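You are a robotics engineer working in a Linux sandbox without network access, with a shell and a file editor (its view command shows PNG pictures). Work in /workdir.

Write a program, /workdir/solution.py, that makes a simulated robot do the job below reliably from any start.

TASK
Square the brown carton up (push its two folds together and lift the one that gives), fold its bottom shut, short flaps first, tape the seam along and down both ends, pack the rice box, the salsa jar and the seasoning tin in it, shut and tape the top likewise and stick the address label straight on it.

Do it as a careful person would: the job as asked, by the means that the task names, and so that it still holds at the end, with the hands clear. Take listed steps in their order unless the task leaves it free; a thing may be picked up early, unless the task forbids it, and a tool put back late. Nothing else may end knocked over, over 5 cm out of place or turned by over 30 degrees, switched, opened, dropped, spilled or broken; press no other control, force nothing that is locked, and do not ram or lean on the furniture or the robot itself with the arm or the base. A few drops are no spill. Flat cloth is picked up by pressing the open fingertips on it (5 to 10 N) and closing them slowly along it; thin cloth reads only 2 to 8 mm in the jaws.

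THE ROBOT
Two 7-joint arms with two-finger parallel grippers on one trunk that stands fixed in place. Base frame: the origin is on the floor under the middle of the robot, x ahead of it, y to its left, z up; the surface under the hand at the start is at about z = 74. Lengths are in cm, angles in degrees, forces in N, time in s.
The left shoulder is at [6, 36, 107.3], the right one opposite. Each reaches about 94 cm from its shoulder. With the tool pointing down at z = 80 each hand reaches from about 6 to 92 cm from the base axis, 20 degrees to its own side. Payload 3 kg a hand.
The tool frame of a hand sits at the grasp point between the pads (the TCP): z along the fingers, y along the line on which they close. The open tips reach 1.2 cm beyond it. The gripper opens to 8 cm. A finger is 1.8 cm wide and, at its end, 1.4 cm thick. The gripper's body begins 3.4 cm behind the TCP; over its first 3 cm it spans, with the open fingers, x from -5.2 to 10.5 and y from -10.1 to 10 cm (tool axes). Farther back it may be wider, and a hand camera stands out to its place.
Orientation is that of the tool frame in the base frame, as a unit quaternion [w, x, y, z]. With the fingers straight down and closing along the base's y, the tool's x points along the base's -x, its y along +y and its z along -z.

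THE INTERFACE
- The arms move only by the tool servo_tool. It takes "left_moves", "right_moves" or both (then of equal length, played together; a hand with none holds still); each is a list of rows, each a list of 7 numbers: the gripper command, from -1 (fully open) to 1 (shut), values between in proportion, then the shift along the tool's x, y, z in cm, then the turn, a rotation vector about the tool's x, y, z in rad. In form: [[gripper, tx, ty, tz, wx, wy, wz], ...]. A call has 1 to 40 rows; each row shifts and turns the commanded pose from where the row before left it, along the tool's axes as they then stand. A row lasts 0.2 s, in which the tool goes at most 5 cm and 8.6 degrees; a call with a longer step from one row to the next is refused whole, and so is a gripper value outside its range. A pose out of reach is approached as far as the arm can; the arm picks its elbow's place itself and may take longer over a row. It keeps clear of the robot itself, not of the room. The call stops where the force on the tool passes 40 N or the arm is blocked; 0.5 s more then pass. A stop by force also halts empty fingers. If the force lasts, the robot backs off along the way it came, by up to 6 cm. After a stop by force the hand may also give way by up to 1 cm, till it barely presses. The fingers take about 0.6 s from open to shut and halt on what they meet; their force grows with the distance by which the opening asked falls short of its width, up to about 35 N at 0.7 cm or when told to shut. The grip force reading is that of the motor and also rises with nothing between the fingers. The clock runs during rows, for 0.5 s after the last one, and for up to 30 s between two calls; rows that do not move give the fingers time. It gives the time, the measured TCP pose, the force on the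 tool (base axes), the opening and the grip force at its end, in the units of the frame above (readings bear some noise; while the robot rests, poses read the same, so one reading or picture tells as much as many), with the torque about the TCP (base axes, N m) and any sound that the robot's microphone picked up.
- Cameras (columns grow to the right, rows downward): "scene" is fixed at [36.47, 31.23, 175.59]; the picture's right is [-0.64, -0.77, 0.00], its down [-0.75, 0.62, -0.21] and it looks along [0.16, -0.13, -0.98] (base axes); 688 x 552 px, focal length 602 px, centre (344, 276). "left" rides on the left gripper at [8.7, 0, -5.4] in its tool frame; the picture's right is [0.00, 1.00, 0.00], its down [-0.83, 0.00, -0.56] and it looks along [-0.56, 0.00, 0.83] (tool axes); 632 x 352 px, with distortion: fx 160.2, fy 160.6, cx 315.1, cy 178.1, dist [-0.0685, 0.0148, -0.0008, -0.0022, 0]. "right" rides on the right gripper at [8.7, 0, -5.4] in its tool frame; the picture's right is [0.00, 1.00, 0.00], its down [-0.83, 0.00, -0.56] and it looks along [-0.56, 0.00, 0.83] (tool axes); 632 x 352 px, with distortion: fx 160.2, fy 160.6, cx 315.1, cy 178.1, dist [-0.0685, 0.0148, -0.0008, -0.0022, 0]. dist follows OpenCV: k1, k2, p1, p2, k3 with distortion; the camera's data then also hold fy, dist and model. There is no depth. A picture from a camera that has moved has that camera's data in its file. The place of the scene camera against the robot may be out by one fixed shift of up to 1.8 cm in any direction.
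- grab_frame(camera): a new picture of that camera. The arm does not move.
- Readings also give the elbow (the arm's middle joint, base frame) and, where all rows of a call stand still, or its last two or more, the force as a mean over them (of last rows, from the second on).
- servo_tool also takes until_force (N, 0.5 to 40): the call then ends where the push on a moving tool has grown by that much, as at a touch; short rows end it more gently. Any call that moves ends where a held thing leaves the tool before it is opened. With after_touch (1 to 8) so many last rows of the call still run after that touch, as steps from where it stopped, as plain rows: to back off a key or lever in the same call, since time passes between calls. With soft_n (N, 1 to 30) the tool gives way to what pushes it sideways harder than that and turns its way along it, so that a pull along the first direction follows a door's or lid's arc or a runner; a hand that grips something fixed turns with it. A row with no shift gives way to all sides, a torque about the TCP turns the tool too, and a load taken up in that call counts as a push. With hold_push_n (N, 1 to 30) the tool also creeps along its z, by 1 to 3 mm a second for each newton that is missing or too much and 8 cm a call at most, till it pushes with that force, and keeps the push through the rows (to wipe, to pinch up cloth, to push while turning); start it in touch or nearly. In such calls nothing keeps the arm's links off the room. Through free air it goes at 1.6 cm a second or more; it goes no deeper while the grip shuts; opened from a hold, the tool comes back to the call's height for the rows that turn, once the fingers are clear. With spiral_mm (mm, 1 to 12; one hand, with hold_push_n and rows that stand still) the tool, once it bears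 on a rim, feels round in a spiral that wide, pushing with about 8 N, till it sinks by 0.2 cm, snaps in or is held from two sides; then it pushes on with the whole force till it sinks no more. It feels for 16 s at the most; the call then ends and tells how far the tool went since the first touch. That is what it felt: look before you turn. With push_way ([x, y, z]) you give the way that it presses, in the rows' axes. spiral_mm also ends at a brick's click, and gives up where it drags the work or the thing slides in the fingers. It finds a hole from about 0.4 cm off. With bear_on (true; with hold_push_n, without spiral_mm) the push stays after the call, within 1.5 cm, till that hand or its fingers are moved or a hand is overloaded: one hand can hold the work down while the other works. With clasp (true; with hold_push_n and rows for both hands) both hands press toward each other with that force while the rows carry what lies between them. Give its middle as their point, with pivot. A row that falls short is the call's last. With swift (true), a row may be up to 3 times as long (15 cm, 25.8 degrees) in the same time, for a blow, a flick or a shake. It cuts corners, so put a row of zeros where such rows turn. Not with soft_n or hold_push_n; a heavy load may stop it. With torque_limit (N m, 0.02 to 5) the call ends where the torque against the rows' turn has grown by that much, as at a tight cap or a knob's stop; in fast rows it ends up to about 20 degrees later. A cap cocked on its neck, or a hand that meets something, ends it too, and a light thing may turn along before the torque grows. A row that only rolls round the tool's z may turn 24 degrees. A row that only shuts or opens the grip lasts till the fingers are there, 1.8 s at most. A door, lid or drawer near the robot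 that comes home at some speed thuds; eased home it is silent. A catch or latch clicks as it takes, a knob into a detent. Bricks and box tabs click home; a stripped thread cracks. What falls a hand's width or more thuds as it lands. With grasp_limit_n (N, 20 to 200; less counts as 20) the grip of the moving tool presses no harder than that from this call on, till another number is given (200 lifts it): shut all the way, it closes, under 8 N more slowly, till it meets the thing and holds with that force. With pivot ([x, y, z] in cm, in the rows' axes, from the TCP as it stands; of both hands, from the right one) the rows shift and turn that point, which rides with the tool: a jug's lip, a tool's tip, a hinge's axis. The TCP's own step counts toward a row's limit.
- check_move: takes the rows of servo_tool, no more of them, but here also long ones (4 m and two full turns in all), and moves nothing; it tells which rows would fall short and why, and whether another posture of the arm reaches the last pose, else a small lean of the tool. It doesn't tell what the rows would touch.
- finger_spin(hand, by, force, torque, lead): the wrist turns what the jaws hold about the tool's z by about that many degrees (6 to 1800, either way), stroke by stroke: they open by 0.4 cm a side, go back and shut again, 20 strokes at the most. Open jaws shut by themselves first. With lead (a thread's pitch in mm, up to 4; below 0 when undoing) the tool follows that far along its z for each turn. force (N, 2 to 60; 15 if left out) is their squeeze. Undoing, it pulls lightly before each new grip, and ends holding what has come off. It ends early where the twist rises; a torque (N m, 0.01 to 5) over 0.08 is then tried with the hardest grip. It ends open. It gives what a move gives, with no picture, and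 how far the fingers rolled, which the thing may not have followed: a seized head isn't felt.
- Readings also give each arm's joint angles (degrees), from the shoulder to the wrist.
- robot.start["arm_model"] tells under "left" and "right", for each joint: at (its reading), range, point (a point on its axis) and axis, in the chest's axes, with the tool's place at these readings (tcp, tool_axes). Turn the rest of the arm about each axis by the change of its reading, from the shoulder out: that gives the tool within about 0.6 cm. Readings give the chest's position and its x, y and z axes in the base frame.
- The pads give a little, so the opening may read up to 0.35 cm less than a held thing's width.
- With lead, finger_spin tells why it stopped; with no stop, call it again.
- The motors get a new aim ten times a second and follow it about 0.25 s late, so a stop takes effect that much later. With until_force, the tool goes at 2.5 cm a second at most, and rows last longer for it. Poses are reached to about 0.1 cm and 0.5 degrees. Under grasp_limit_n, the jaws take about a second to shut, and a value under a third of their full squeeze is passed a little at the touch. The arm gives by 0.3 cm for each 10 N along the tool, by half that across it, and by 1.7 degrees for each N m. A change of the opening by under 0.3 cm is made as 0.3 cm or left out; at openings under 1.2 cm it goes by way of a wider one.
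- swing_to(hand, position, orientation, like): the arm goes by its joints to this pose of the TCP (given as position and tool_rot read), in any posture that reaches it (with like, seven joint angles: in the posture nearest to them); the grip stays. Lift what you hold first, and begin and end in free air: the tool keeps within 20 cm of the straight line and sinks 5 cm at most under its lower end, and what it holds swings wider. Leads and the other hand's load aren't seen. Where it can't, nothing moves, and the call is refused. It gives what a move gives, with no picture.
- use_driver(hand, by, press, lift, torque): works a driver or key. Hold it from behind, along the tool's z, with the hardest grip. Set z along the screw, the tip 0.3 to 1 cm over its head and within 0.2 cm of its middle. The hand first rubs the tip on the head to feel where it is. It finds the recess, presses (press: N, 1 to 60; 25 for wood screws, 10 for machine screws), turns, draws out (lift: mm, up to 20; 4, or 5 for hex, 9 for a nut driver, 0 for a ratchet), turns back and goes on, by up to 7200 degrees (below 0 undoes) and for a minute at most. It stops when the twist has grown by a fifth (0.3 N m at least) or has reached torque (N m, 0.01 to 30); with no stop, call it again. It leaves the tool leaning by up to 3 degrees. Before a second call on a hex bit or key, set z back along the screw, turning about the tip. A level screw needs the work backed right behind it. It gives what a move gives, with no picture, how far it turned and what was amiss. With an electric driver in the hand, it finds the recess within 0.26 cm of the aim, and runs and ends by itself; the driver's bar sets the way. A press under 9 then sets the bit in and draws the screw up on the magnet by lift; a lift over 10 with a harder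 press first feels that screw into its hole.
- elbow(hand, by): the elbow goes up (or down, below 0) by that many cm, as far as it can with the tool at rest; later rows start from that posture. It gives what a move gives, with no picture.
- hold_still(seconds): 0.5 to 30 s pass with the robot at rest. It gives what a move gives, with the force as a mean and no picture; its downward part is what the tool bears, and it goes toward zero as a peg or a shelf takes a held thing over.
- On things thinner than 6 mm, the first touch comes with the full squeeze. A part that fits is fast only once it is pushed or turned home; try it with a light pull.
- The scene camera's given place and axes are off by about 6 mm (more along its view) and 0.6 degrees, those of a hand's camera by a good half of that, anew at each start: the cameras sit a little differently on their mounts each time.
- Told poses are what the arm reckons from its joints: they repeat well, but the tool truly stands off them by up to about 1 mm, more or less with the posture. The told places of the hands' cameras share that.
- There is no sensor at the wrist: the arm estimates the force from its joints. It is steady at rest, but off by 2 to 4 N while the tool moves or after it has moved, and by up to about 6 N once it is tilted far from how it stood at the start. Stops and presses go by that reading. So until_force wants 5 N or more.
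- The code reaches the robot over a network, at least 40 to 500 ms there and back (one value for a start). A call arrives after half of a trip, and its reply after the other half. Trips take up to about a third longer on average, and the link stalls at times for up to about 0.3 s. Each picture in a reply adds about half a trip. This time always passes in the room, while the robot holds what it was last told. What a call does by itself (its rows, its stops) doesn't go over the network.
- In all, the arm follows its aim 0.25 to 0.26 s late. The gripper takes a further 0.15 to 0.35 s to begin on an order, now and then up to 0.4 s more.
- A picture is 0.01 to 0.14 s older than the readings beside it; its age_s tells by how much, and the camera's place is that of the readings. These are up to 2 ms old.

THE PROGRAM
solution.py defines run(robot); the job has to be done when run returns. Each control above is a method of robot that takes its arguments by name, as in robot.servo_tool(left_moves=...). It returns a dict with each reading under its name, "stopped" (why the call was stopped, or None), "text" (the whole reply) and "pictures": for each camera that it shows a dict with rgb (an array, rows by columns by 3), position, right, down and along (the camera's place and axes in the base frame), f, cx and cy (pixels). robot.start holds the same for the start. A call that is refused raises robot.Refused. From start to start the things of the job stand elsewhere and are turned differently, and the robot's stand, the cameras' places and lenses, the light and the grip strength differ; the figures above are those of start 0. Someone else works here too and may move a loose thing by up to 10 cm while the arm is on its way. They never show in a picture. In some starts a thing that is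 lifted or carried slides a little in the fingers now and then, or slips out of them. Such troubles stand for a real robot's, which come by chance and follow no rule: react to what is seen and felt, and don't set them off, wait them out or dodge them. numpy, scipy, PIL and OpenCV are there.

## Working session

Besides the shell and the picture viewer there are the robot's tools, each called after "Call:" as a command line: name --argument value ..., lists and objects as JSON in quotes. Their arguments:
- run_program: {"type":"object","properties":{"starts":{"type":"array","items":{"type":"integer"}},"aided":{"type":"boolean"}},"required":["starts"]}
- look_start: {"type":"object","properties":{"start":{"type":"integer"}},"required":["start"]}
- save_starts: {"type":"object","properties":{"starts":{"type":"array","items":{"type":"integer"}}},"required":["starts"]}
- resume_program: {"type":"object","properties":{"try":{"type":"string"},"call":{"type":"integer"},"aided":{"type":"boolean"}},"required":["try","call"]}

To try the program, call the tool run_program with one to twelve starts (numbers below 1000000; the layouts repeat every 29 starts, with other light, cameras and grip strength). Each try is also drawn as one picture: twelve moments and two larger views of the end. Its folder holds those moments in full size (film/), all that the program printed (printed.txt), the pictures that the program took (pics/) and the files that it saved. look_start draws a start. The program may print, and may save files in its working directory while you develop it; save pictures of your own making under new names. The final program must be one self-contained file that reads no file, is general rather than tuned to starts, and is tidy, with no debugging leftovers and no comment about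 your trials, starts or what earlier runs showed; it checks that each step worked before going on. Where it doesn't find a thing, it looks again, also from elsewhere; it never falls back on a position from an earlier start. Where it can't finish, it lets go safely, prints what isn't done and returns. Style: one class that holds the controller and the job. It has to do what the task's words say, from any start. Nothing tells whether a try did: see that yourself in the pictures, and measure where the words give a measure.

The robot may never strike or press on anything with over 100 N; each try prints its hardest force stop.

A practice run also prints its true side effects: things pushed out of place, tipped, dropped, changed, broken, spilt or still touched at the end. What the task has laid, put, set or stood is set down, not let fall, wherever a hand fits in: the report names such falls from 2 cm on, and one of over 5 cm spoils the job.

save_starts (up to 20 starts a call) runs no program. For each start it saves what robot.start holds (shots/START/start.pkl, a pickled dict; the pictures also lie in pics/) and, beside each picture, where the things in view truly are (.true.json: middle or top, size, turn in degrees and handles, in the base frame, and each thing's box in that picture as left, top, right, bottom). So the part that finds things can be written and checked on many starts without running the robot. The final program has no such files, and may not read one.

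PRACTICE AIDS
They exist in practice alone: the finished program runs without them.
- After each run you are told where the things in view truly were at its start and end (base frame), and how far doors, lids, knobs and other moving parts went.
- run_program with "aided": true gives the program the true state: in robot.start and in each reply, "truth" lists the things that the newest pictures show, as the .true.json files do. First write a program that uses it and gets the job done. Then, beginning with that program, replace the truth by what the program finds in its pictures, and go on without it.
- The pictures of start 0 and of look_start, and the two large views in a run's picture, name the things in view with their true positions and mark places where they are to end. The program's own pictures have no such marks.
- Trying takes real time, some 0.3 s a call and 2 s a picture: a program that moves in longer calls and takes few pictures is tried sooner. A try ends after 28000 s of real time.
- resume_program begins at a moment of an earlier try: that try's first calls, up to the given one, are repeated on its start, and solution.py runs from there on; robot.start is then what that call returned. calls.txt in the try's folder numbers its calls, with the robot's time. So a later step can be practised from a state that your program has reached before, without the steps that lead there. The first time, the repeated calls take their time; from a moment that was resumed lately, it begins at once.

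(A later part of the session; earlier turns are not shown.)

```bash
cd /workdir; cat src/b_ways.py
```

```text
# The hands' ways in the carton's frame: x runs along the seam, away from the robot, and z up from the table.
# A script is a list of moves; each is the length of its steps and a list of (left, right) poses, in which
# None holds a hand still.

def touching(point, orientation, part=(0, 0, TIP)):
    """The pose in which a part of the tool, given in its own axes, is at a point."""
    return shift(*point) @ orientation @ shift(*np.negative(part))


def opposite(pose):
    return pose, turn(Z, 180) @ pose


def only(hand, poses):
    return [(pose, None) if hand == "left" else (None, pose) for pose in poses]


def raised(pair, height):
    return [shift(z=height) @ pose for pose in pair]


def either_way(script):
    """A script, and its image in a mirror along the seam, in which the hands exchange their parts."""
    mirror = np.diag([1.0, -1.0, 1.0, 1.0])
    return script, [(step, [[None if pose is None else mirror @ pose @ mirror for pose in pair[::-1]] for pair in pairs])
                    for step, pairs in script]


def ways_of(script, pose=shift(z=TABLE)):
    return {hand: [pose @ each for each in itertools.accumulate(way, lambda a, b: a if b is None else b)]
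            for hand, way in zip(HANDS, zip(*(pair for _, pairs in script for pair in pairs)))}


Task = collections.namedtuple("Task", "script wrists balls without")
Held = collections.namedtuple("Held", "hand name place grasp width")


def task_of(script, without=(), load=()):
    """A script with its wrists' places, the room that it takes, and the things that are then out of its way."""
    ways = stretch(ways_of(script, np.eye(4)), 2, 10)
    wrists = {hand: way[:, :3, 3] - 27 * way[:, :3, 2] for hand, way in ways.items()}
    balls = np.r_[hand_balls(ways["left"]).reshape(-1, 4), hand_balls(ways["right"], OPEN, load).reshape(-1, 4)]
    return Task(script, wrists, balls[np.unique(np.round(balls), axis=0, return_index=True)[1]], without)


def carrying_task(kind, state, start, *how):
    """The task of carrying the carton by a script of some kind; lying flat, it may nudge things."""
    task = task_of(kind(start, *how))
    carried = np.array(ways_of(task.script[2:-2], np.eye(4))["left"])
    body = lattice(*bounds(state)) - (0, 0, 0, 1.5 * (state == "flat"))
    room = placed(carried @ np.linalg.inv(carried[0]) @ frame(start, 0), body)
    return task._replace(balls=np.r_[task.balls, room.reshape(-1, 4)])


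def stages(place, tasks, carrying):
    """Each task with the pose of its frame."""
    yield from ((frame(place), task) for task in tasks)
    if carrying:
        yield shift(z=TABLE), carrying()


def sliding(start, end, bearing, offset, delay):
    """Clasp the flat carton by two edges, the left hand at a bearing, and slide it; it turns after a share of the way."""
    half, lean, squeeze, cameras = (19.5, 15, 0.55, (-X, X)) if bearing == 90 else (13.1, 0, 0.3, (-X * cos(bearing),) * 2)

    def ends(share, gap, height):
        shares = np.clip(np.array([share, share, share - delay]) / (1 - delay), 0, 1)
        return [frame(start + shares * (end - start), height) @ turn(Z, bearing)
                @ touching((side * (half + gap + lean / 100), offset, 0.15), turn(Y, -side * lean) @ pointing(-Z, camera),
                           (-0.9 * side * camera[0], 0, TIP)) for side, camera in zip((1, -1), cameras)]

    return [(3, [ends(0, 1, 12), ends(0, 1, 2)]), (1, [ends(0, 1, 0)]), (0.4, [ends(0, -squeeze, 0)]),
            (1.5, [ends(share, -squeeze, 0) for share in np.linspace(0, 1, 21)]),
            (0.6, [ends(1, 1, 0)]), (3, [ends(1, 1, 12)])]


def squaring(lean):
    """Push the folds together and lift the right one; bend the walls past square, so that they spring back to it."""
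    def folds(opened, push=0.0, tipped=None, right_tilt=None):
        if tipped is None:
            tipped = np.interp(opened, (10, 30, 50, 90, 130, 160), (0, 6, 20, 37, 55, 68))
        lifted = opened - tipped
        left_tilt = 45 if right_tilt else np.interp(lifted, (10, 24, 30, 80), (-lean, 0, 0, 45))
        corner = np.array([0, 8 if right_tilt else np.interp(opened, (50, 125), (-3.5, 8)), 0.35])
        right_tilt = right_tilt or np.interp(lifted, (3, 12), (-lean, 0)) + np.interp(tipped, (20, 70), (0, 45))
        out = np.interp(opened, (2, 60), (0, 0.3)) - push
        return (touching(corner + (0, 23 * cos(tipped) + out, 23 * sin(tipped)), turn(X, -left_tilt) @ pointing(-Z, Y),
                         (-0.9, 0, np.interp(tipped, (0, 10), (1.0, 0.4)))),
                touching(corner + (0, -16 * cos(lifted) - out, 16 * sin(lifted)),
                         turn(X, right_tilt) @ pointing(-Z, -Y), (-0.9, 0, 0.45)))

    opening = [folds(angle, np.interp(angle, (6, 12, 20, 30, 50), (1.05, 0.7, 0.4, 0.25, 0)))
               for angle in (4, 6, 9, 12, 16, *range(20, 131, 5), 133)]
    back = [folds(angle, 0, np.interp(angle, (95, 133), (60, 56.3)), 45) for angle in range(125, 99, -5)]
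    back += [folds(angle, 0, tipped, tilt)
             for angle, tipped, tilt in ((97, 65, 42), (95, 72, 38), (93, 80, 35), (92, 86, 34))]
    left, right = back[-1]
    return [(3, [raised(folds(2, -1), 12), raised(folds(2, -1), 2)]), (1, [folds(2, -1)]), (0.5, [folds(2, 1.05)]),
            (1, opening[:12]), (1, opening[12:]), (1, opening[-1:] * 38), (1, back), (0.5, [(shift(y=6) @ left, shift(y=-2) @ right)]),
            (3, [(shift(0, 9, 3) @ left, shift(0, -3, 14) @ right)])]


def turning(start, end, quarter, lift=1.5):
    """Clasp the long walls and roll the carton on by a quarter turn: 1 upturns it, 2 and 3 set it upright."""
    (along, up), hands_roll, squeeze = {1: ((-6, -2), -90, 0.5), 2: ((5.5, -1.5), -20, 0.5),
                                        3: ((5.5, WALL / 2 + 3), -90, 1.1)}[quarter]
    rise = 1.3 if quarter == 1 else 0       # rising as they close, the hands let a leaning carton square itself
    corners = box(both_ways(LONG + 0.2), (0,), (-13.1 if quarter == 1 else -WALL / 2 - 0.25, 13.1))

    def clasp(share, gap, height=0):
        roll = turn(Y, 90 * (quarter + share))
        body = frame(start + share * (end - start), height - apply(roll, corners)[:, 2].min())
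        return [body @ shift(*apply(roll, [(along, side * (WIDE + SKIN + gap + TIP), up)])[0])
                @ turn(Y, hands_roll + 90 * share) @ pointing(-side * Y, Z) for side in (1, -1)]

    return [(3, [clasp(0, 5, 8), clasp(0, 4)]), (1, [clasp(0, 1.8, -rise)]), (0.3, [clasp(0, -squeeze)]),
            (1, [clasp(0, -squeeze, lift)]), (2, [clasp(share, -squeeze, lift) for share in np.linspace(0, 1, 13)]),
            (0.7, [clasp(1, -squeeze)]), (1, [clasp(1, 1), clasp(1, 3.5)]), (3, [clasp(1, 5, 8)])]


def shoving(start, end, hinge):
    """Clasp the long walls of the standing carton, and slide it."""
    def walls(share, gap, height=0):
        return [frame(start + share * (end - start), height) @ pose for pose in opposite(
            touching((0, WIDE + SKIN + gap, hinge - 2.5), turn(X, -75) @ pointing(-Z, -Y), (0.9, 0, TIP)))]

    return [(3, [walls(0, 5, 14), walls(0, 4)]), (1, [walls(0, 1.8)]), (0.3, [walls(0, -0.5)]),
            (1, [walls(share, -0.5) for share in np.linspace(0, 1, 7)]), (1, [walls(1, 3.5)]), (3, [walls(1, 5, 14)])]


def short_flaps(hinge, inward, up, aside=0, yaw=0):
    """The inner fingers at the short flaps, so far inward of their hinges and above them."""
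    far, near = (touching((LONG - inward, aside, hinge - 0.35 + up),
                          turn(Y, lean) @ turn(Z, yaw) @ turn(X, -10) @ pointing(-Z, Y), (0, -5.4, TIP))
                 for lean in (np.interp(inward, (-1, 3), (-18, 0)), 0))
    return far, turn(Z, 180) @ near


def long_flaps(hinge, inward, up, lean=20):
    return opposite(touching((0, WIDE - inward, hinge + up), turn(X, -lean) @ pointing(-Z, Y), (-0.9, 0, TIP)))


def round_the_corners(hinge):
    return opposite(shift(11, 13, hinge + 11) @ turn(X, -15) @ pointing(-Z, Y))


def folding_bottom():
    """Fold the short flaps far in, so that they spring back level, and then the long ones."""
    def short(*points):
        return [short_flaps(UPTURNED, *point, yaw=-10) for point in points]

    def long(*points):
        return [long_flaps(UPTURNED, *point, 25) for point in points]

    return [(3, short((-2, 11), (-1.5, 7))), (1.5, short((0, 7), (1.2, 6.6), (2.6, 5.2), (3.6, 3), (3.8, 0))),
            (1.5, short((3.8, -2), (3.3, -3.4), (2.6, -3.5))), (2.5, short((3.6, -3.2), (3.8, 0), (3, 4), (0, 10))),
            (3, [round_the_corners(UPTURNED), *long((-4, 11), (-1.5, 4.6))]),
            (0.8, long(*((radius * sin(angle), radius * cos(angle)) for radius, angle in np.linspace((4.6, 0), (5, 88), 9)))),
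            (3, long((4, 4), (-1, 9), (-8, 12)))]


def spreading():
    """Bend the top flaps outward, to make room for the hands."""
    return [(3, [short_flaps(UPRIGHT, 2.8, up) for up in (12, 6.2)]),
            (1.5, [short_flaps(UPRIGHT, 1.4 - 6.3 * sin(a), 6.3 * cos(a) + 0.2 * sin(a)) for a in np.linspace(0, 85, 7)]),
            (2.5, [short_flaps(UPRIGHT, -2, 6), short_flaps(UPRIGHT, -1, 12)]),
            (3, [round_the_corners(UPRIGHT), long_flaps(UPRIGHT, 3.6, 12), long_flaps(UPRIGHT, 3.6, 6)]),
            (1.5, [long_flaps(UPRIGHT, 1.9 - 6 * sin(a), 6 * cos(a) + 0.6) for a in np.linspace(0, 45, 5)]),
            (3, [long_flaps(UPRIGHT, 2, 8), long_flaps(UPRIGHT, 0, 14)])]


def folding_top():
    """Fold the short flaps; the left hand holds both down while the right hand shuts its long flap on them."""
    def short(*points):
        return [(short_flaps(UPRIGHT, inward + 9.4, *rest)[0], short_flaps(UPRIGHT, inward, *rest)[1])
                for inward, *rest in points]

    def long(hand, *points):
        return only(hand, [long_flaps(UPRIGHT, *point)[HANDS.index(hand)] for point in points])

    def one(hand, *points):
        return only(hand, [pair[HANDS.index(hand)] for pair in short(*points)])

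    arc = (-2.5, 6.6), (0, 7), (1.2, 6.6), (2.6, 5.7), (3.4, 4.5), (4, 2.5), (4.2, 0.3)
    return [(3, short((-7.5, 11), (-7, 4.8))),
            (1.5, short((-5, 5), (-2.5, 6.3), (0, 6.8, 0.5), (1.2, 6.6, 1.5), (2.6, 5.7, 2.7), (4, 4, 3.5),
                        (5, 2.4, 4.5), (5.2, 0.6, 4.5))),
            (1.5, one("right", (5.2, -0.2, 4.5)) + one("left", (7.65, 0.6, 4.5), (7.65, 0.1, 4.5))),
            (3, one("right", (4, 3, 4.5), (2, 11, 4.5)) + only("right", round_the_corners(UPRIGHT)[1:])
             + long("right", (-5.5, 11), (-4.3, 6.3))),
            (1.5, long("right", *arc)),
            (3, one("left", (7.65, 11, 4.5)) + long("left", (-5.5, 11), (-4.3, 6.3))), (1.5, long("left", *arc)),
            (3, [long_flaps(UPRIGHT, *point) for point in ((4, 4), (-1, 9), (-8, 14))])]


# The hand on the gun's handle, in the gun's frame. It leans so that the camera keeps the gun from drooping.
GUN_GRIP = shift(-4, -1.7, 2.6) @ turn(Y, -15) @ pointing(-Z, -X)
ROLLER = shift(14.2, -5.15, 3.35)
GUN_BALLS = placed(np.linalg.inv(GUN_GRIP), np.array(
    [(x, -1.7, 2.9, 1.6) for x in (-14, -11, -8)]
    + [(x, y, z, radius) for z in (1.2, 4.6) for x, y, radius in (
        (14.2, -5.15, 1.2), (12, -2.5, 1.2), (10, 0, 1.2), *((3.6 + 4.1 * cos(a), 0.9 + 4.1 * sin(a), 1.2) for a in range(0, 360, 45)))]))


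def rolling(hinge, along, up, tilt):
    """The right hand, with the gun's roller at a point and its handle raised by the tilt."""
    return shift(along, 0, hinge + up) @ turn(Y, tilt) @ turn(X, 90) @ np.linalg.inv(ROLLER) @ GUN_GRIP


def pressing(hinge, along, up, tilt):
    """The left hand, with one finger on each long flap."""
    return touching((along, 0, hinge + up), turn(Y, -tilt) @ pointing(-Z, -X), (0.9 * np.sign(tilt), 0, TIP))


def taping(hinge):
    """Roll the tape up the far wall, along the seam and down the near wall, and draw the gun off to cut it.

    Each part but the first begins where the roller is felt to bear on a face.
    """
    def gun(*points):
        return only("right", [rolling(hinge, *point) for point in points])

    def holder(*points):
        return only("left", [pressing(hinge, *point) for point in points])

    steadying = touching((7, 4.5, hinge), turn(X, -30) @ pointing(-Z, -X), (0, 5.4, TIP))
    aside = only("left", [shift(y=6) @ pressing(hinge, -9, 5, 20), shift(-8, 16, 8) @ steadying])
    return ([(3, [(shift(y=6) @ pressing(hinge, -8, 12, 40), shift(y=-8) @ rolling(hinge, 10, 11, 62)),
                  (pressing(hinge, -8, 9, 40), rolling(hinge, 15, 8, 72))] + holder((-8, 7, 40))),
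             (1.5, holder((-8, 1, 40))), (0.4, holder((-8, -0.35, 40))), (3, gun((15, -4, 79), (13.8, -4, 82)))],
            [(0.7, gun((12.4, -4, 82), (12.1, -3.6, 82), (11.7, -0.6, 82))),
             (0.5, gun((12.9, 0.6, 82), (12.6, 1.6, 82), (11.6, 2, 82), (10.3, 2, 82)))],
            [(1, gun((10.3, 1, 82), (-2, 1, 90))), (3, holder((-8, 3, 40)) + aside),
             (1, gun((-3.5, 1, 75), (-5, 0.95, 60), (-6, 0.8, 45), (-7, 0.7, 36))),
             (3, only("left", [shift(0, 10, 10) @ steadying, shift(0, 2, 8) @ steadying, shift(z=1.5) @ steadying])),
             (0.3, only("left", [shift(z=-0.6) @ steadying])), (1, gun((-11.3, 0.7, 36))),
             (0.5, gun((-12.6, 1.1, 33), (-13.8, 0.5, 28), (-13.8, -1.2, 17)))],
            [(0.7, gun((-12.4, -1.2, 17), (-12.4, -0.6, 17), (-12.1, -4.6, 17))),
             (1, gun((-14.5, -4.6, 36), (-18, -5.5, 54), (-23.5, -6, 70))),
             (3, [(shift(0, 8, 14) @ steadying, rolling(hinge, -23.5, 4, 70)),
                  (shift(0, 12, 14) @ steadying, shift(y=-8) @ rolling(hinge, -4, 13, 62))])])


FLOOR = 0.65        # the height of the carton's floor
SLOTS = {"rice": (4.6, 2.7), "jar": (-4.7, -3.2), "tin": (-4.7, 3.2)}       # where the TCP lets each go


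def grasps(name, leans=(0,)):
    """The ways to hold a thing from above: (cost, the hand's pose in the thing's frame, the width held)."""
    if name == "gun":
        return [(0, GUN_GRIP, 2.2)]
    length, width, height = np.ptp(bounds(name), axis=0)
    options = {"rice": [(off / 3, yaw, off, width) for yaw in (0, 180) for off in (1.2, 2.4)],
               "tin": [(0, yaw, 0, width) for yaw in (0, 180)] + [(1.5, yaw, 0, length) for yaw in (90, 270)],
               "jar": [(0, yaw, 0, width) for yaw in range(0, 360, 30)]}
    options = options.get(name, [(0, yaw, 1.8 if length > 8 else -0.6, width) for yaw in (0, 180)])
    height -= 2.2 if name == "jar lying" else 0.6
    return [(cost + abs(lean) / 10, turn(Z, yaw) @ shift(off, 0, height) @ turn(Y, lean) @ pointing(-Z, -X), held)
            for cost, yaw, off, held in options for lean in leans]


def stowing(name, grasp, width):
    """The hand's pose when a thing, leaning inward, touches the carton's floor, or the hand fits no deeper."""
    x, y = SLOTS[name]
    out = np.sign(x)
    return (shift(x - out * width / 2, y, FLOOR) @ turn(Y, -8 * out) @ shift(out * width / 2, 0, max(grasp[2, 3], 6.3))
            @ pointing(-Z, -np.sign(y) * Y))


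def peeling(tilt, side):
    """The hand's way in the label's frame: up to its overhang, round that, up with it as it shuts, and away."""
    def hand(back, down=0):
        return shift(-2, 0, 7.5) @ turn(Y, tilt) @ shift(-3 - back, 0, -down) @ pointing(X, side * Y)

    return [hand(5, 1.05), hand(0, 1.05),
            *(shift(x, 0, z) @ hand(0) for x, z in ((0, 0), (0.3, 2), (1.3, 4), (2.7, 6.3), (4.5, 9), (4.5, 13)))]


LABEL_PLACE = shift(0, 4.0, UPRIGHT + SKIN)     # the middle of the left top flap


def laying(side):
    """The hand's way that sets the label's far end down, lowers the rest, and draws the finger out."""
    points = [(5.7 - chord * cos(angle), chord * sin(angle))
              for angle, chord in ((53, 10.8), (52, 10.6), (40, 10.5), (25, 10.2), (15.5, 9.8))]
    points = [np.add(points[0], (0, 3)), *points, *np.add(points[-1], ((0, 0.4), (-3.4, 0.6), (-4.4, 5)))]
    return [LABEL_PLACE @ shift(x, 0, z) @ turn(Y, 45) @ pointing(X, side * Y) for x, z in points]
```

```bash
cd /workdir; cat src/c_motion.py
```

```text
class Packer:
    """The controller of the two arms, and the job."""

    def __init__(self, robot):
        self.robot = robot
        self.reading = robot.start
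        self.sounds = []
        self.arms = {hand: self.arm_model(hand) for hand in HANDS}
        self.aim = {hand: self.pose(hand) for hand in HANDS}
        self.opening = {hand: OPEN for hand in HANDS}
        self.load = {hand: () for hand in HANDS}
        self.mounts = {hand: mount_error(robot.start["pictures"][hand], self.pose(hand)) for hand in HANDS}
        self.state = "flat"     # the model that the carton now has
        self.places = {}        # of the things that stand on the table
        self.fallen = {}        # the models of goods that have fallen over
        self.table = AHEAD
        self.held = None
        self.home = None        # where the gun belongs
        self.filled = 0         # the area that the packed goods show
        self.shunned = {hand: [] for hand in HANDS}
        self.troubles = RuntimeError, robot.Refused

    # Readings

    def note(self, reply):
        if "left_position" in reply:
            self.reading = reply
        self.sounds += [line for line in reply.get("text", "").splitlines() if line.startswith("heard")]
        return reply

    def pose(self, hand):
        pose = shift(*self.reading[hand + "_position"])
        pose[:3, :3] = Rotation.from_quat(np.roll(self.reading[hand + "_tool_rot"], -1)).as_matrix()
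        return pose

    def force(self, hand):
        return np.array(self.reading[hand + "_force"])

    def width(self, hand):
        return self.reading[hand + "_grip_width"]

    def joints(self, hand):
        return np.array(self.reading[hand + "_joint angles"], float)

    # Kinematics, for many postures at once

    def arm_model(self, hand):
        start = self.robot.start
        model = start["arm_model"][hand]
        chest = shift(*start["chest position"])
        chest[:3, :3] = np.array(start["chest axes"]).T
        tool = shift(*model["tcp"])
        tool[:3, :3] = Rotation.from_matrix(np.array(model["tool_axes"]).T).as_matrix()
        axes = np.array(model["axis"]) @ chest[:3, :3].T
        axes /= np.linalg.norm(axes, axis=1, keepdims=True)
        return {"zero": np.array(model["at"]), "range": np.array(model["range"]).T, "axes": axes,
                "points": apply(chest, model["point"]), "tool": chest @ tool,
                "cross": np.cross(np.eye(3), axes[:, None])}

    def forward(self, hand, postures):
        """The tool's poses, and a point on each joint's axis and that axis."""
        arm = self.arms[hand]
        angles = (postures - arm["zero"])[:, :, None, None]
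        steps = np.eye(3) + sin(angles) * arm["cross"] + (1 - cos(angles)) * (arm["cross"] @ arm["cross"])
        link = np.tile(np.eye(4), (len(postures), 1, 1))
        points, axes = np.empty((2, len(postures), 7, 3))
        for i in range(7):
            points[:, i] = link[:, :3, :3] @ arm["points"][i] + link[:, :3, 3]
            axes[:, i] = link[:, :3, :3] @ arm["axes"][i]
            link[:, :3, :3] = link[:, :3, :3] @ steps[:, i]
            link[:, :3, 3] = points[:, i] - link[:, :3, :3] @ arm["points"][i]
        return link @ arm["tool"], points, axes

    def inverse(self, hand, postures, goal, rounds=4):
        """Move the postures to a pose by the least turn of the joints, as the robot does."""
        for left in range(rounds, -1, -1):
            tool, points, axes = self.forward(hand, postures)
            spin = Rotation.from_matrix(goal[..., :3, :3] @ tool[:, :3, :3].transpose(0, 2, 1)).as_rotvec()
            error = np.c_[(goal[..., :3, 3] - tool[:, :3, 3]) / 100, spin]
            miss = np.linalg.norm(error, axis=1)
            if not left or miss.max() < 1e-3:
                return postures, miss
            slopes = jacobian(tool, points, axes)
            square = slopes.transpose(0, 2, 1) @ slopes + 1e-4 * np.eye(6)
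            change = (slopes @ np.linalg.solve(square, error[..., None]))[..., 0]
            change *= np.minimum(1, 0.4 / (np.abs(change).max(1, keepdims=True) + 1e-9))
            postures = np.clip(postures + np.degrees(change), *self.arms[hand]["range"])

    def sweep(self, hand, starts, ends):
        """The postures and the tool's poses along swings from starts to ends."""
        postures = np.linspace(starts, ends, 7, axis=-2)
        return postures, self.forward(hand, postures.reshape(-1, 7))[0].reshape(*postures.shape[:-1], 4, 4)

    def routes(self, hand, starts, ends, halvings=2):
        """The postures to swing through from starts to ends, so that the tool keeps near the straight line."""
        if not halvings:
            return np.stack([starts, ends], 1)
        postures, tools = self.sweep(hand, starts, ends)
        astray = stray(tools) > 0.6
        tools[:, 3, :3, 3] = tools[:, ::6, :3, 3].mean(1)
        middles = np.where(astray[:, None], self.inverse(hand, postures[:, 3], tools[:, 3], 10)[0], postures[:, 3])
        return np.concatenate([self.routes(hand, starts, middles, halvings - 1)[:, :-1],
                               self.routes(hand, middles, ends, halvings - 1)], 1)

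    def arm_balls(self, hand, postures):
        """Balls that fill an arm from the shoulder to the wrist; the forearm bulges to one side."""
        tool, points, axes = self.forward(hand, postures.reshape(-1, 7))
        shoulder, elbow, wrist = points[:, 1], points[:, 3], points[:, 4]
        upper, fore, bulge = (-SIDE[hand] * axes[:, i] for i in (2, 4, 5))
        balls = [(shoulder + upper * length, 7.5) for length in (-10, 0, 12, 24)]
        balls += [(elbow + axes[:, 3] * out, 6.3) for out in (-5, 5)]
        balls += [(wrist - fore * back + bulge * out, radius) for back, out, radius in (
            (27, 0, 6.2), (19, 3, 5.8), (13, 8, 3.8), (7, 9, 3.8), (0, 7, 5.2), (0, 0, 5.2))]
        balls += [(tool[:, :3, 3] - tool[:, :3, 2] * back, 4.7) for back in (17, 24)]
        balls = np.stack([np.c_[centre, np.full(len(centre), radius)] for centre, radius in balls], 1)
        return balls.reshape(postures.shape[:-1] + balls.shape[1:])

    def robot_balls(self, hand):
        return np.r_[self.arm_balls(hand, self.joints(hand)), hand_balls(self.pose(hand), self.width(hand))]

    # Planning

    def model(self, name):
        return self.state if name == "carton" else self.fallen.get(name, name)

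    def others(self, *names):
        """The models and places of all things but the named ones."""
        return {self.model(name): place for name, place in self.places.items() if name not in names}

    def obstacles(self, *names):
        return blocks_of(self.others(*names))

    def seeds(self, hand, pose):
        """A spread of postures that reach a pose."""
        postures = np.random.default_rng(0).uniform((-100, -60, -100, 40, -130, -20, -170),
                                                    (100, 70, 100, 160, 130, 160, 100), (90, 7))
        postures, miss = self.inverse(hand, postures, pose, 25)
        postures = postures[miss < 3e-3]
        return postures[np.unique(np.round(postures / 20), axis=0, return_index=True)[1]]

    def rate(self, hand, postures, way, blocks):
        """Follow a filled way from each posture; give the costs and the joints along it."""
        track, worst = [], np.zeros(len(postures))
        for pose in way:
            postures, miss = self.inverse(hand, postures, pose)
            track.append(postures)
            worst = np.maximum(worst, miss)
        track = np.stack(track, 1)
        low, high = self.arms[hand]["range"]
        margin = np.minimum(track - low, high - track)
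        margin[..., 3] = np.minimum(track[..., 3] - 26, 180 - track[..., 3])
        arm = self.arm_balls(hand, track)
        balls = arm[:, :, 4:]
        gap = np.minimum(clearance(balls, blocks), balls[..., 2] - balls[..., 3] - TABLE)
        cost = 3 * (np.clip(1 - margin / 22, 0, None) ** 2).sum(-1) + crowding(gap.min(-1), 3)
        cost += crowding(np.linalg.norm((arm[:, :, 2] - arm[:, :, 8])[..., :3], axis=-1) - 18.3, 4)     # forearm to upper arm
        ease = np.linalg.svd(jacobian(*self.forward(hand, track.reshape(-1, 7))), compute_uv=False)[:, -1]
        cost += crowding(ease.reshape(cost.shape) - 0.04, 0.06)     # near a singularity the force reading is wrong
        cost += 0.5 * (np.clip(36 - SIDE[hand] * balls[:, :, :2, 1].mean(-1), 0, None) / 30) ** 2
        cost += 0.5 * (np.clip(130 - balls[:, :, :2, 2].mean(-1), 0, None) / 25) ** 2
        cost += (np.clip(15 - track[..., 5], 0, None) / 12) ** 2        # a straight wrist spins round
        cost[:, [0, -1]] += (np.clip(np.abs(track[:, [0, -1], 4]) - 115, 0, None) / 8) ** 2     # a twisted one cannot swing
        for posture in self.shunned[hand]:
            cost += 3 * np.exp(-(np.abs(track - posture).max(-1) / 20) ** 2)
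        return cost.max(1) + np.where(worst > 5e-3, UNFIT + 100 * worst, 0), track

    def gate(self, hand, pose):
        """The pose above all things from which a hand comes to a pose, drawn in if that is too far out."""
        pose = at_height(pose, max(HIGH, pose[2, 3]))
        out = pose[:3, 3] - 27 * pose[:3, 2] - self.arms[hand]["points"][1]
        spare = np.sqrt(max(66 ** 2 - out[2] ** 2, 0)) / np.hypot(*out[:2])
        return shift(*out[:2] * min(spare - 1, 0)) @ pose

    def postures(self, hand, way, blocks, transit):
        """The postures in which to begin a way: (cost, joints along the way, straight there)."""
        seeds = self.seeds(hand, way[0])
        if not len(seeds):
            return []
        penalty = np.zeros(len(seeds))
        if transit:
            here, others = self.gate(hand, self.aim[hand]), self.obstacles()
            now = self.inverse(hand, self.joints(hand)[None], here, 8)[0]
            routes = self.routes(hand, now + 0 * seeds, seeds)
            sweep, tools = self.sweep(hand, routes[:, :-1], routes[:, 1:])
            balls = np.concatenate([hand_balls(tools, OPEN, self.load[hand]), self.arm_balls(hand, sweep)[..., 4:, :]], -2)
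            gap = np.minimum(clearance(balls, others), balls[..., 2] - balls[..., 3] - TABLE - 8).min((1, 2, 3))
            penalty = 0.5 + np.abs(np.diff(routes, axis=1)).max(2).sum(1) / 300 + crowding(gap, 4) / 2
            penalty += 3 * stray(tools).max(1) ** 4
            lead = stretch({hand: [here, way[0]]}, 5, 12)[hand]
            cost, track = self.rate(hand, now, lead, others)
            cost += crowding(clearance(hand_balls(lead, OPEN, self.load[hand]), others).min(), 1)
            seeds, penalty = np.r_[track[:, -1], seeds], np.r_[np.maximum(cost - 2.5, 0), penalty]
        cost, track = self.rate(hand, seeds, way, blocks)
        cost += penalty
        return [(cost[i], track[i], transit and i == 0) for i in np.argsort(cost) if cost[i] < UNFIT]

    def plans(self, ways, blocks, transit=True):
        """The arms' postures for ways played together, best first: (cost, {hand: option})."""
        ways = stretch({hand: [self.gate(hand, way[0]), *way] for hand, way in ways.items()}, 6, 14)
        options = [[(*option, self.arm_balls(hand, option[1])[:, 2:]) for option in self.postures(hand, way, blocks, transit)]
                   for hand, way in ways.items()]
        resting = [self.robot_balls(hand)[None] for hand in HANDS if transit and hand not in ways]
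        gates = [hand_balls(way[:1], OPEN, self.load[hand]) for hand, way in ways.items()]
        near = crowding(apart(*gates) - 1.5, 3) if len(gates) > 1 else 0
        queue = sorted((near + sum(option[0] for option in choice), index, False, choice)
                       for index, choice in enumerate(itertools.product(*options)))
        while queue and queue[0][0] < UNFIT:
            cost, index, whole, choice = heapq.heappop(queue)
            bodies = [option[3] for option in choice] + resting
            if whole or len(bodies) == 1:
                yield cost, {hand: option[1:3] for hand, option in zip(ways, choice)}
            else:
                heapq.heappush(queue, (cost + crowding(apart(*bodies) - 2.5, 5), index, True, choice))

    def effort(self, ways, blocks, transit=False):
        return next(self.plans(ways, blocks, transit), [UNFIT])[0]

    # Motion

    def rows(self, ways, rest=0):
        rows = {}
        for hand, way in ways.items():
            steps = np.linalg.inv(way[:-1]) @ way[1:]
            steps = np.c_[steps[:, :3, 3], Rotation.from_matrix(steps[:, :3, :3]).as_rotvec()]
            steps = np.r_[steps, np.zeros((rest, 6))]
            rows[hand + "_moves"] = np.c_[np.full(len(steps), 1 - 2 * self.opening[hand] / OPEN), steps].tolist()
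        return rows

    def in_reach(self, ways):
        """Ask the robot whether it can follow the ways from its present postures."""
        count = len(next(iter(ways.values())))
        kept = np.unique(np.linspace(0, count - 1, 40).round().astype(int))
        rows = self.rows({hand: np.array([self.aim[hand], *np.array(way)[kept]]) for hand, way in ways.items()})
        misses = re.findall(r"short by ([\d.]+) cm and ([\d.]+) deg", self.robot.check_move(**rows)["text"])
        return all(float(length) < 0.5 and float(angle) < 3 for length, angle in misses)

    def move(self, ways, step=4.0, angle=8.0, rest=0, jolts=0, **options):
        """Play ways from the commanded poses on, a step in 0.2 s, going on after so many stops by force."""
        ways = stretch({hand: [self.aim[hand], *way] for hand, way in ways.items()}, step, angle)
        rows = self.rows(ways, rest)
        for first in range(0, len(next(iter(rows.values()))), 40):
            part = {name: moves[first:first + 40] for name, moves in rows.items()}
            stopped = self.note(self.robot.servo_tool(**part, **options))["stopped"]
            if stopped:
                break
        for hand, way in ways.items():
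            off, give = np.linalg.inv(way[-1]) @ self.pose(hand), 1 + np.linalg.norm(self.force(hand)) / 12
            if not stopped and (np.linalg.norm(off[:3, 3]) > give or np.trace(off[:3, :3]) < 1 + 2 * cos(6)):
                stopped = f"the {hand} hand fell short"
        for hand, way in ways.items():
            self.aim[hand] = self.pose(hand) if stopped else way[-1]
        row = re.search(r"row (\d+).*force", stopped or "")
        if row and jolts:
            left = {hand: way[min(first + int(row[1]), len(way) - 1):] for hand, way in ways.items()}
            return self.move(left, step / 2, angle, rest, jolts - 1)
        if stopped and "until_force" not in options:
            raise RuntimeError(stopped)
        return stopped

    def go(self, hand, *way, **options):
        return self.move({hand: way}, **options)

    def play(self, script, pose=shift(z=TABLE), offset=(0, 0, 0)):
        """Play a script in the frame of a pose, with the right hand's way shifted by an offset."""
        poses = {"left": pose, "right": shift(*offset) @ pose}
        for step, pairs in script:
            here = [np.linalg.inv(poses[hand]) @ self.aim[hand] for hand in HANDS]
            ways = ways_of([(step, [here, *pairs])], np.eye(4))
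            self.move({hand: poses[hand] @ way[1:] for hand, way in ways.items()}, step, 7, rest=2, jolts=1)

    def feel(self, hand, direction, force, enough=bool):
        """Go on in small steps until the hand pushes with a force, or until it is enough otherwise."""
        free = self.force(hand)
        for _ in range(22):
            self.go(hand, shift(*0.2 * direction) @ self.aim[hand], rest=1)
            if (free - self.force(hand)) @ direction > force or enough():
                return
        raise RuntimeError(f"the {hand} hand feels nothing")

    def grip(self, opening, *hands):
        self.opening.update({hand: min(opening, OPEN) for hand in hands})
        self.move({hand: [self.aim[hand]] for hand in hands}, rest=4)

    def rise(self, *hands):
        low = {hand: [self.gate(hand, self.aim[hand])] for hand in hands if self.aim[hand][2, 3] < HIGH - 0.5}
        if low:
            self.move(low)

    def enter(self, ways, blocks):
        """Bring the hands high above the beginnings of their ways, in postures that suit the ways."""
        self.rise(*ways)
        refusal = "it is out of reach"
        gates = {hand: self.gate(hand, way[0]) for hand, way in ways.items()}
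        for _, chosen in list(itertools.islice(self.plans(ways, blocks), 12)):
            try:
                for hand, (track, straight) in chosen.items():
                    if not straight:
                        self.swing(hand, gates[hand], track[0])
                self.move({hand: [gates[hand]] for hand in ways})
                if self.in_reach(ways):
                    return
            except self.troubles as error:
                refusal = str(error)
                if "force" in refusal or "held thing" in refusal:
                    break
        raise RuntimeError(refusal)

    def park(self, hand):
        self.enter({hand: [shift(36, 42 * SIDE[hand], HIGH + 3) @ pointing(-Z, -X)]}, self.obstacles())

    def enter_alone(self, hand, way, opening, blocks):
        self.park(OTHER[hand])
        self.opening[hand] = min(opening, OPEN)
        self.enter({hand: way}, blocks)

    def enter_best(self, ways, opening):
        """Bring either hand to the beginning of that one of some ways near the carton which suits it best."""
        blocks = self.obstacles("carton")
        hand, way = min(itertools.product(HANDS, ways), key=lambda pair: self.effort(dict([pair]), blocks))
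        self.enter_alone(hand, way, opening, blocks)
        self.go(hand, way[0], rest=1)
        return hand, way

    def swing(self, hand, pose, posture):
        """Go to a pose by the joints, stopping where the route bends."""
        route = self.routes(hand, self.joints(hand)[None], posture[None])[0]
        stops = route[1:-1][np.abs(np.diff(route, 2, axis=0)).max(1) > 0.1]
        for pose, posture in (*zip(self.forward(hand, stops)[0], stops), (pose, posture)):
            reply = self.note(self.robot.swing_to(
                hand=hand, position=pose[:3, 3].tolist(), like=posture.tolist(),
                orientation=np.roll(Rotation.from_matrix(pose[:3, :3]).as_quat(), 1).tolist()))
            self.aim[hand] = self.pose(hand) if reply["stopped"] else pose
            if reply["stopped"]:
                raise RuntimeError(reply["stopped"])
```

```bash
cd /workdir; sed -n 1,290p src/d_job.py
```

```text
    # Seeing

    def snap(self, hand):
        picture = self.note(self.robot.grab_frame(camera=hand))["pictures"][hand]
        view = make_view(picture, self.pose(hand)[:3, :3] @ self.mounts[hand])
        return prepare_view(view, np.concatenate([self.robot_balls(each) for each in HANDS]))

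    def look(self, centre, height=HIGH):
        """The views of both hands, from left and right above a point."""
        centre = centre[:2] * min(1, 70 / np.linalg.norm(centre[:2]))
        above = frame((*centre, np.degrees(np.arctan2(centre[1], centre[0])) / 2), height)
        self.opening = {hand: OPEN for hand in HANDS}
        poses = {hand: above @ shift(-2.5, 20 * SIDE[hand]) @ turn(Y, 10) @ pointing(-Z, -X) for hand in HANDS}
        self.enter({hand: [self.gate(hand, pose)] for hand, pose in poses.items()}, self.obstacles())
        return [self.snap(hand) for hand in HANDS]

    def track(self, views, name, least=SEEN):
        """Bring a thing's place up to date if the views show it well enough, and tell whether they do."""
        model, old = self.model(name), self.places[name]
        place, merit = fit(views, model, [old])
        if merit < WELL_SEEN:
            found = search(views, model, old, 22, self.others(name), self.table[0])
            if found[1] > max(merit + 0.1, (SEEN + WELL_SEEN) / 2):
                place, merit = found
        if merit > least:
            period = 360 if model in ("gun", "label", "leaflet", "jar lying") else 180
            self.places[name] = np.array([*place[:2], old[2] + wrap(place[2] - old[2], period)])
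        return merit > least

    def still_there(self, hands, name):
        """Look at a thing from where the hands are, and tell whether it is where it was."""
        before = self.places[name]
        seen = self.track([self.snap(hand) for hand in hands], name)
        return seen and np.linalg.norm((self.places[name] - before) * (1, 1, 0.05 * (self.model(name) != "jar"))) < 1.5

    def survey(self):
        """Find all the things, looking from further places until each is seen well."""
        views, merits = [], {}
        for offset in (GLANCES[0], *GLANCES):
            centre = self.places.get("carton", (55, 5))[:2] + offset
            views = views[-2:] + self.look(centre)
            if len(merits) == 1:
                self.table = table_of(views[-2:], self.others())[:1]
            for name in ("carton", *THINGS) if "carton" in self.places else ("carton",):
                if merits.get(name, 0) < WELL_SEEN:
                    place, merit = search(views, self.model(name), centre, 62, self.others(name), self.table[0])
                    if merit > merits.get(name, SEEN):
                        self.places[name], merits[name] = place, merit
            if len(merits) > len(THINGS) and min(merits.values()) > (SEEN + WELL_SEEN) / 2:
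                break
        missing = [name for name in ("carton", *THINGS) if name not in merits and name != "leaflet"]
        if missing:
            raise RuntimeError("not found: " + ", ".join(missing))
        views = self.look(self.places["carton"])
        self.track(views, "carton")
        self.places["carton"][2] = wrap(self.places["carton"][2] + flat_turn(views, self.places["carton"]))
        self.table = table_of(views, self.others())

    def identify(self, views, name, centre, radius):
        """Look for a thing that may have fallen over, and tell whether the views show it."""
        found = {model: search(views, model, centre, radius, self.others(name), self.table[0])
                 for model in MODELS if model.startswith(name)}
        model = max(found, key=lambda each: found[each][1] + 0.05 * (each == name))
        self.places.pop(name, None)
        if found[model][1] > (SEEN + WELL_SEEN) / 2:
            self.places[name], self.fallen[name] = found[model][0], model
        return name in self.places

    def find(self, name):
        """A thing's place; if it has got lost, look all over the table."""
        centres = self.places["carton"][:2] + GLANCES
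        if name in self.places or any(self.identify(self.look(centre, HIGH + 4), name, centre, 62) for centre in centres):
            return self.places[name]
        raise RuntimeError(f"the {name} is lost")

    def inspect(self, *states):
        """Look at the carton, and take the one of these states that it shows best."""
        height = max(HIGH, TABLE + 18 + max(bounds(state)[1][2] for state in states))
        for offset in GLANCES:
            views = self.look(self.places["carton"][:2] + offset, height)
            self.state = max(states, key=lambda state: fit(views, state, [self.places["carton"]])[1])
            if self.track(views, "carton"):
                for name in THINGS[1:]:
                    if name in self.places:
                        self.track(views, name, WELL_SEEN)
                return views
        raise RuntimeError("the carton is not as it should be")

    # Choosing where to work

    def support(self, points):
        """How far the outermost of some points lies inside the table's edge."""
        return -(np.asarray(points)[..., :2] @ self.table[:, :2].T + self.table[:, 2]).max()

    def spots(self):
        """Places for the carton on the table, each with a first cost."""
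        start, corners = self.places["carton"], box(both_ways(LONG), both_ways(WIDE), (0,))
        for place in box(range(40, 73, 2), range(-40, 31, 2), range(-48, 37, 6)):
            support = self.support(apply(frame(place), corners))
            if support > -3:
                yield place, (np.linalg.norm((place - start)[:2]) / 25 + abs(place[2] - start[2]) / 100
                              + (max(2 - support, 0) / 3) ** 2 + ((place[2] - 0.4 * (place[1] - 10)) / 14) ** 2)

    def too_near(self, place):
        """The goods that a hand could not pick up beside the carton at a place."""
        room = [block(frame(place), (-25, -20, -1), (25, 20, 1))]
        return {name for name in GOODS if name in self.places and clearance(np.array([*self.places[name][:2], TABLE, 0]), room) < 0}

    def in_the_way(self, pose, task):
        return {name for name in GOODS if name in self.places and name not in task.without
                and clearance(placed(pose, task.balls), blocks_of({self.model(name): self.places[name]})).min() < 0.6}

    def costs(self, penalty, place, tasks, carrying):
        """Rate a place step by step, for tasks in the carton's frame and for carrying it there."""
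        shoulders = np.array([self.arms[hand]["points"][1] for hand in HANDS])
        reach = np.concatenate([np.linalg.norm(apply(frame(place), task.wrists[hand]) - shoulder, axis=1)
                                for task in tasks for hand, shoulder in zip(HANDS, shoulders)])
        yield penalty + (max(reach.max() - 70, 0) / 3) ** 2 + (max(27 - reach.min(), 0) / 2) ** 2
        aside = self.too_near(place)
        cost = 3 * len(aside)
        for index, (pose, task) in enumerate(stages(place, tasks, carrying), 1):
            blocking = self.in_the_way(pose, task) - aside
            aside |= blocking
            balls, blocks = placed(pose, task.balls), self.obstacles("carton", *task.without, *aside)
            cost += 3 * len(blocking) + crowding(clearance(balls, blocks).min(), 1.5)
            cost += crowding((np.linalg.norm(balls[:, :2] - shoulders[:, None, :2], axis=-1) - balls[:, 3]).min() - 11, 4)
            if index >= len(tasks) or cost >= UNFIT:
                yield cost
                cost = 0
        for pose, task in reversed(list(stages(place, tasks, carrying))):
            cost = self.effort(ways_of(task.script, pose), self.obstacles("carton", *task.without, *aside))
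            yield cost / 2 + UNFIT * (cost > 10)

    def settle(self, *groups):
        """Choose among options (penalty, place, tasks, carrying), take goods out of the way, and carry the carton there."""
        _, place, tasks, carrying = self.choose(*(((option, self.costs(*option)) for option in group) for group in groups))
        chosen = list(stages(place, tasks, carrying))
        for name in sorted(self.too_near(place).union(*(self.in_the_way(*stage) for stage in chosen))):
            self.set_aside(name, place, np.concatenate([placed(pose, task.balls) for pose, task in chosen]))
        if carrying:
            self.carry(carrying().script, place)
        return tasks

    def choose(self, *groups):
        """The best option of the first group that has one."""
        for options in groups:
            choice = cheapest(options)
            if choice is not None:
                return choice
        raise RuntimeError("there is no room for it within reach")

    # The carton

    def approach(self, script, pose=shift(z=TABLE)):
        """Play the first move of a script, which brings the hands near the carton."""
        self.enter(ways_of(script, pose), self.obstacles("carton"))
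        self.play(script[:1], pose)
        place = self.places["carton"]
        if self.state == "flat" and not self.still_there(HANDS, "carton"):
            raise RuntimeError("the carton has been moved")
        self.places["carton"] = place       # it was measured better from above

    def perform(self, scripts, opening=OPEN):
        """Play that one of some scripts which suits the carton's place best."""
        pose, blocks = frame(self.places["carton"]), self.obstacles("carton")
        script = min(scripts, key=lambda each: self.effort(ways_of(each, pose), blocks, True))
        self.opening = {hand: opening for hand in HANDS}
        self.approach(script, pose)
        self.play(script[1:], pose)

    def carry(self, script, end):
        """Play a script that clasps the carton, if both hands then feel it between them."""
        self.opening = {hand: OPEN for hand in HANDS}
        self.approach(script)
        self.play(script[1:2])
        free = self.force("left") - self.force("right")
        self.play(script[2:3])
        across = (self.aim["left"] - self.aim["right"])[:3, 3]
        if (self.force("left") - self.force("right") - free) @ across < 4 * np.linalg.norm(across):
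            self.play(script[1::-1])
            raise RuntimeError("the hands do not feel the carton")
        try:
            self.play(script[3:-2])
        except RuntimeError:
            ways = ways_of(script[:-2])
            done = np.argmin([np.linalg.norm(pose - self.aim["left"]) for pose in ways["left"]])
            self.move({hand: way[done::-1] for hand, way in ways.items()}, 1, 5, jolts=2)
            raise
        self.places["carton"] = np.array(end)
        self.play(script[-2:])

    def square(self):
        start, zero = self.places["carton"], np.zeros(3)
        tasks = {lean: [task_of(squaring(lean)), task_of(turning(zero, zero, 1))] for lean in (0, 12)}
        stays = [(lean / 12, start, tasks[lean], None) for lean in tasks]

        def slides():
            clasps = sorted((sum(self.costs(abs(offset) / 7, start, [task_of(sliding(zero, zero, bearing, offset, 0))], None)),
                             bearing, offset) for bearing in (0, 90, 180) for offset in (0, -7, 7))
            for (end, cost), (extra, *clasp), delay in itertools.product(self.spots(), clasps[:4], (0, 0.5)):
                if extra < UNFIT and (delay == 0 or abs(end[2] - start[2]) > 30):
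                    yield cost + extra / 4, end, tasks[12], partial(carrying_task, sliding, "flat", start, end, *clasp, delay)

        script = self.settle(stays, slides())[0].script
        self.inspect("flat")
        self.perform([script], 4)

    def roll(self, quarter, choices):
        """Roll the carton by a quarter turn, to a place that suits one of some lists of tasks."""
        self.settle((cost, end, tasks, partial(carrying_task, turning, self.state, self.places["carton"], end, quarter))
                    for end, cost in self.spots() for tasks in choices)

    def upturn(self):
        tape = task_of(sum(taping(UPTURNED), []), ["gun"], GUN_BALLS)
        onward = task_of(turning(np.zeros(3), np.zeros(3), 2))
        self.roll(1, [[onward, task_of(script), tape] for script in either_way(folding_bottom())])

    def turn_over(self):
        tape = task_of(sum(taping(UPRIGHT), []), ["gun", *GOODS], GUN_BALLS)
        last = task_of(turning(np.zeros(3), np.zeros(3), 3))
        self.roll(2 if self.state == "bottom taped" else 3,
                  [[last, task_of(spread), task_of(fold, GOODS), tape]
                   for fold, spread in zip(either_way(folding_top()), either_way(spreading()))])

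    # The gun and the goods

    def grasp_options(self, name, hands, onward=None, leans=(0,)):
        """The options (hand, grasp, width, opening) of taking a thing, rated also for the way onward."""
        pose, blocks = frame(self.places[name]), self.obstacles(name)

        def grasp_costs(cost, hand, grasp, width, opening):
            way = stretch({hand: [shift(z=6) @ pose @ grasp, pose @ grasp]}, 1, 10)[hand]
            yield cost + np.linalg.norm(pose[:3, 3] - self.arms[hand]["points"][1]) / 15
            yield sum(crowding(gap + 0.5, 1.7) for gap in (clearance(hand_balls(way, opening), blocks).min(), (opening - width) / 2))
            yield self.effort({hand: way[[0, -1]]}, blocks)
            yield self.effort({hand: onward(grasp, width)}, self.obstacles(name, "carton")) if onward else 0

        for hand, (cost, grasp, width), room in itertools.product(hands, grasps(self.model(name), leans), (2.4, 1.4, 0.7)):
            option = hand, grasp, width, min(width + room, OPEN)
            yield option, grasp_costs(cost, *option)

    def pick(self, name, *how):
        """Take a thing up in the way that suits best."""
        for _ in range(6):
            hand, grasp, width, opening = self.choose(self.grasp_options(name, *how))
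            pose = frame(self.places[name]) @ grasp
            self.enter_alone(hand, [shift(z=8) @ pose, pose], opening, self.obstacles(name))
            if self.close_in(hand, name, grasp):
                self.grip(0, hand)
                if abs(self.width(hand) - width) < 0.6:
                    self.held = Held(hand, name, self.places.pop(name), grasp, width)
                    self.load[hand] = GUN_BALLS if name == "gun" else placed(np.linalg.inv(grasp), lattice(*bounds(self.model(name))))
                    self.go(hand, shift(z=2) @ self.aim[hand], step=1, rest=1)
                    self.go(hand, shift(z=9) @ self.aim[hand], step=2)
                    return self.held
                self.grip(opening, hand)
            self.go(hand, at_height(self.aim[hand], TABLE + 24))
            self.identify([self.snap(hand)], name, self.places[name], 22)
            self.find(name)
        raise RuntimeError(f"the {name} could not be grasped")

    def close_in(self, hand, name, grasp):
        """Lower the open hand round a thing, looking twice on the way. False if it is no longer there."""
        top = TABLE + bounds(self.model(name))[1][2] + TIP
        self.go(hand, at_height(frame(self.places[name]) @ grasp, top + 6), step=3, rest=1)
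        if not self.still_there([hand], name):
            return False
        pose = frame(self.places[name]) @ grasp
        self.go(hand, at_height(pose, top + 1), step=3, rest=1)
        return self.still_there([hand], name) and not self.go(hand, pose, step=0.5, until_force=8)

    def holding(self):
        return self.width(self.held.hand) > self.held.width - 0.6

    def set_down(self, pose, room):
        """Bring the held thing above a pose of the hand, lower it until it stands, and let go."""
        hand, name, _, _, width = self.held
        above = shift(z=12 if name == "gun" else 20) @ pose
        self.enter({hand: [above, pose]}, self.obstacles("carton"))
        self.go(hand, above)
        if not self.holding():
            raise RuntimeError(f"the {name} has slipped out")
        self.go(hand, shift(z=2.5) @ pose, step=2.5, rest=2)
        if self.go(hand, shift(z=-0.4) @ pose, step=0.3, until_force=7):
            self.go(hand, shift(z=0.15) @ self.aim[hand])
        self.grip(width + room, hand)
        self.held, self.load[hand] = None, ()
        self.go(hand, self.aim[hand] @ shift(z=-3), step=1)
        self.go(hand, shift(z=12) @ self.aim[hand])
```

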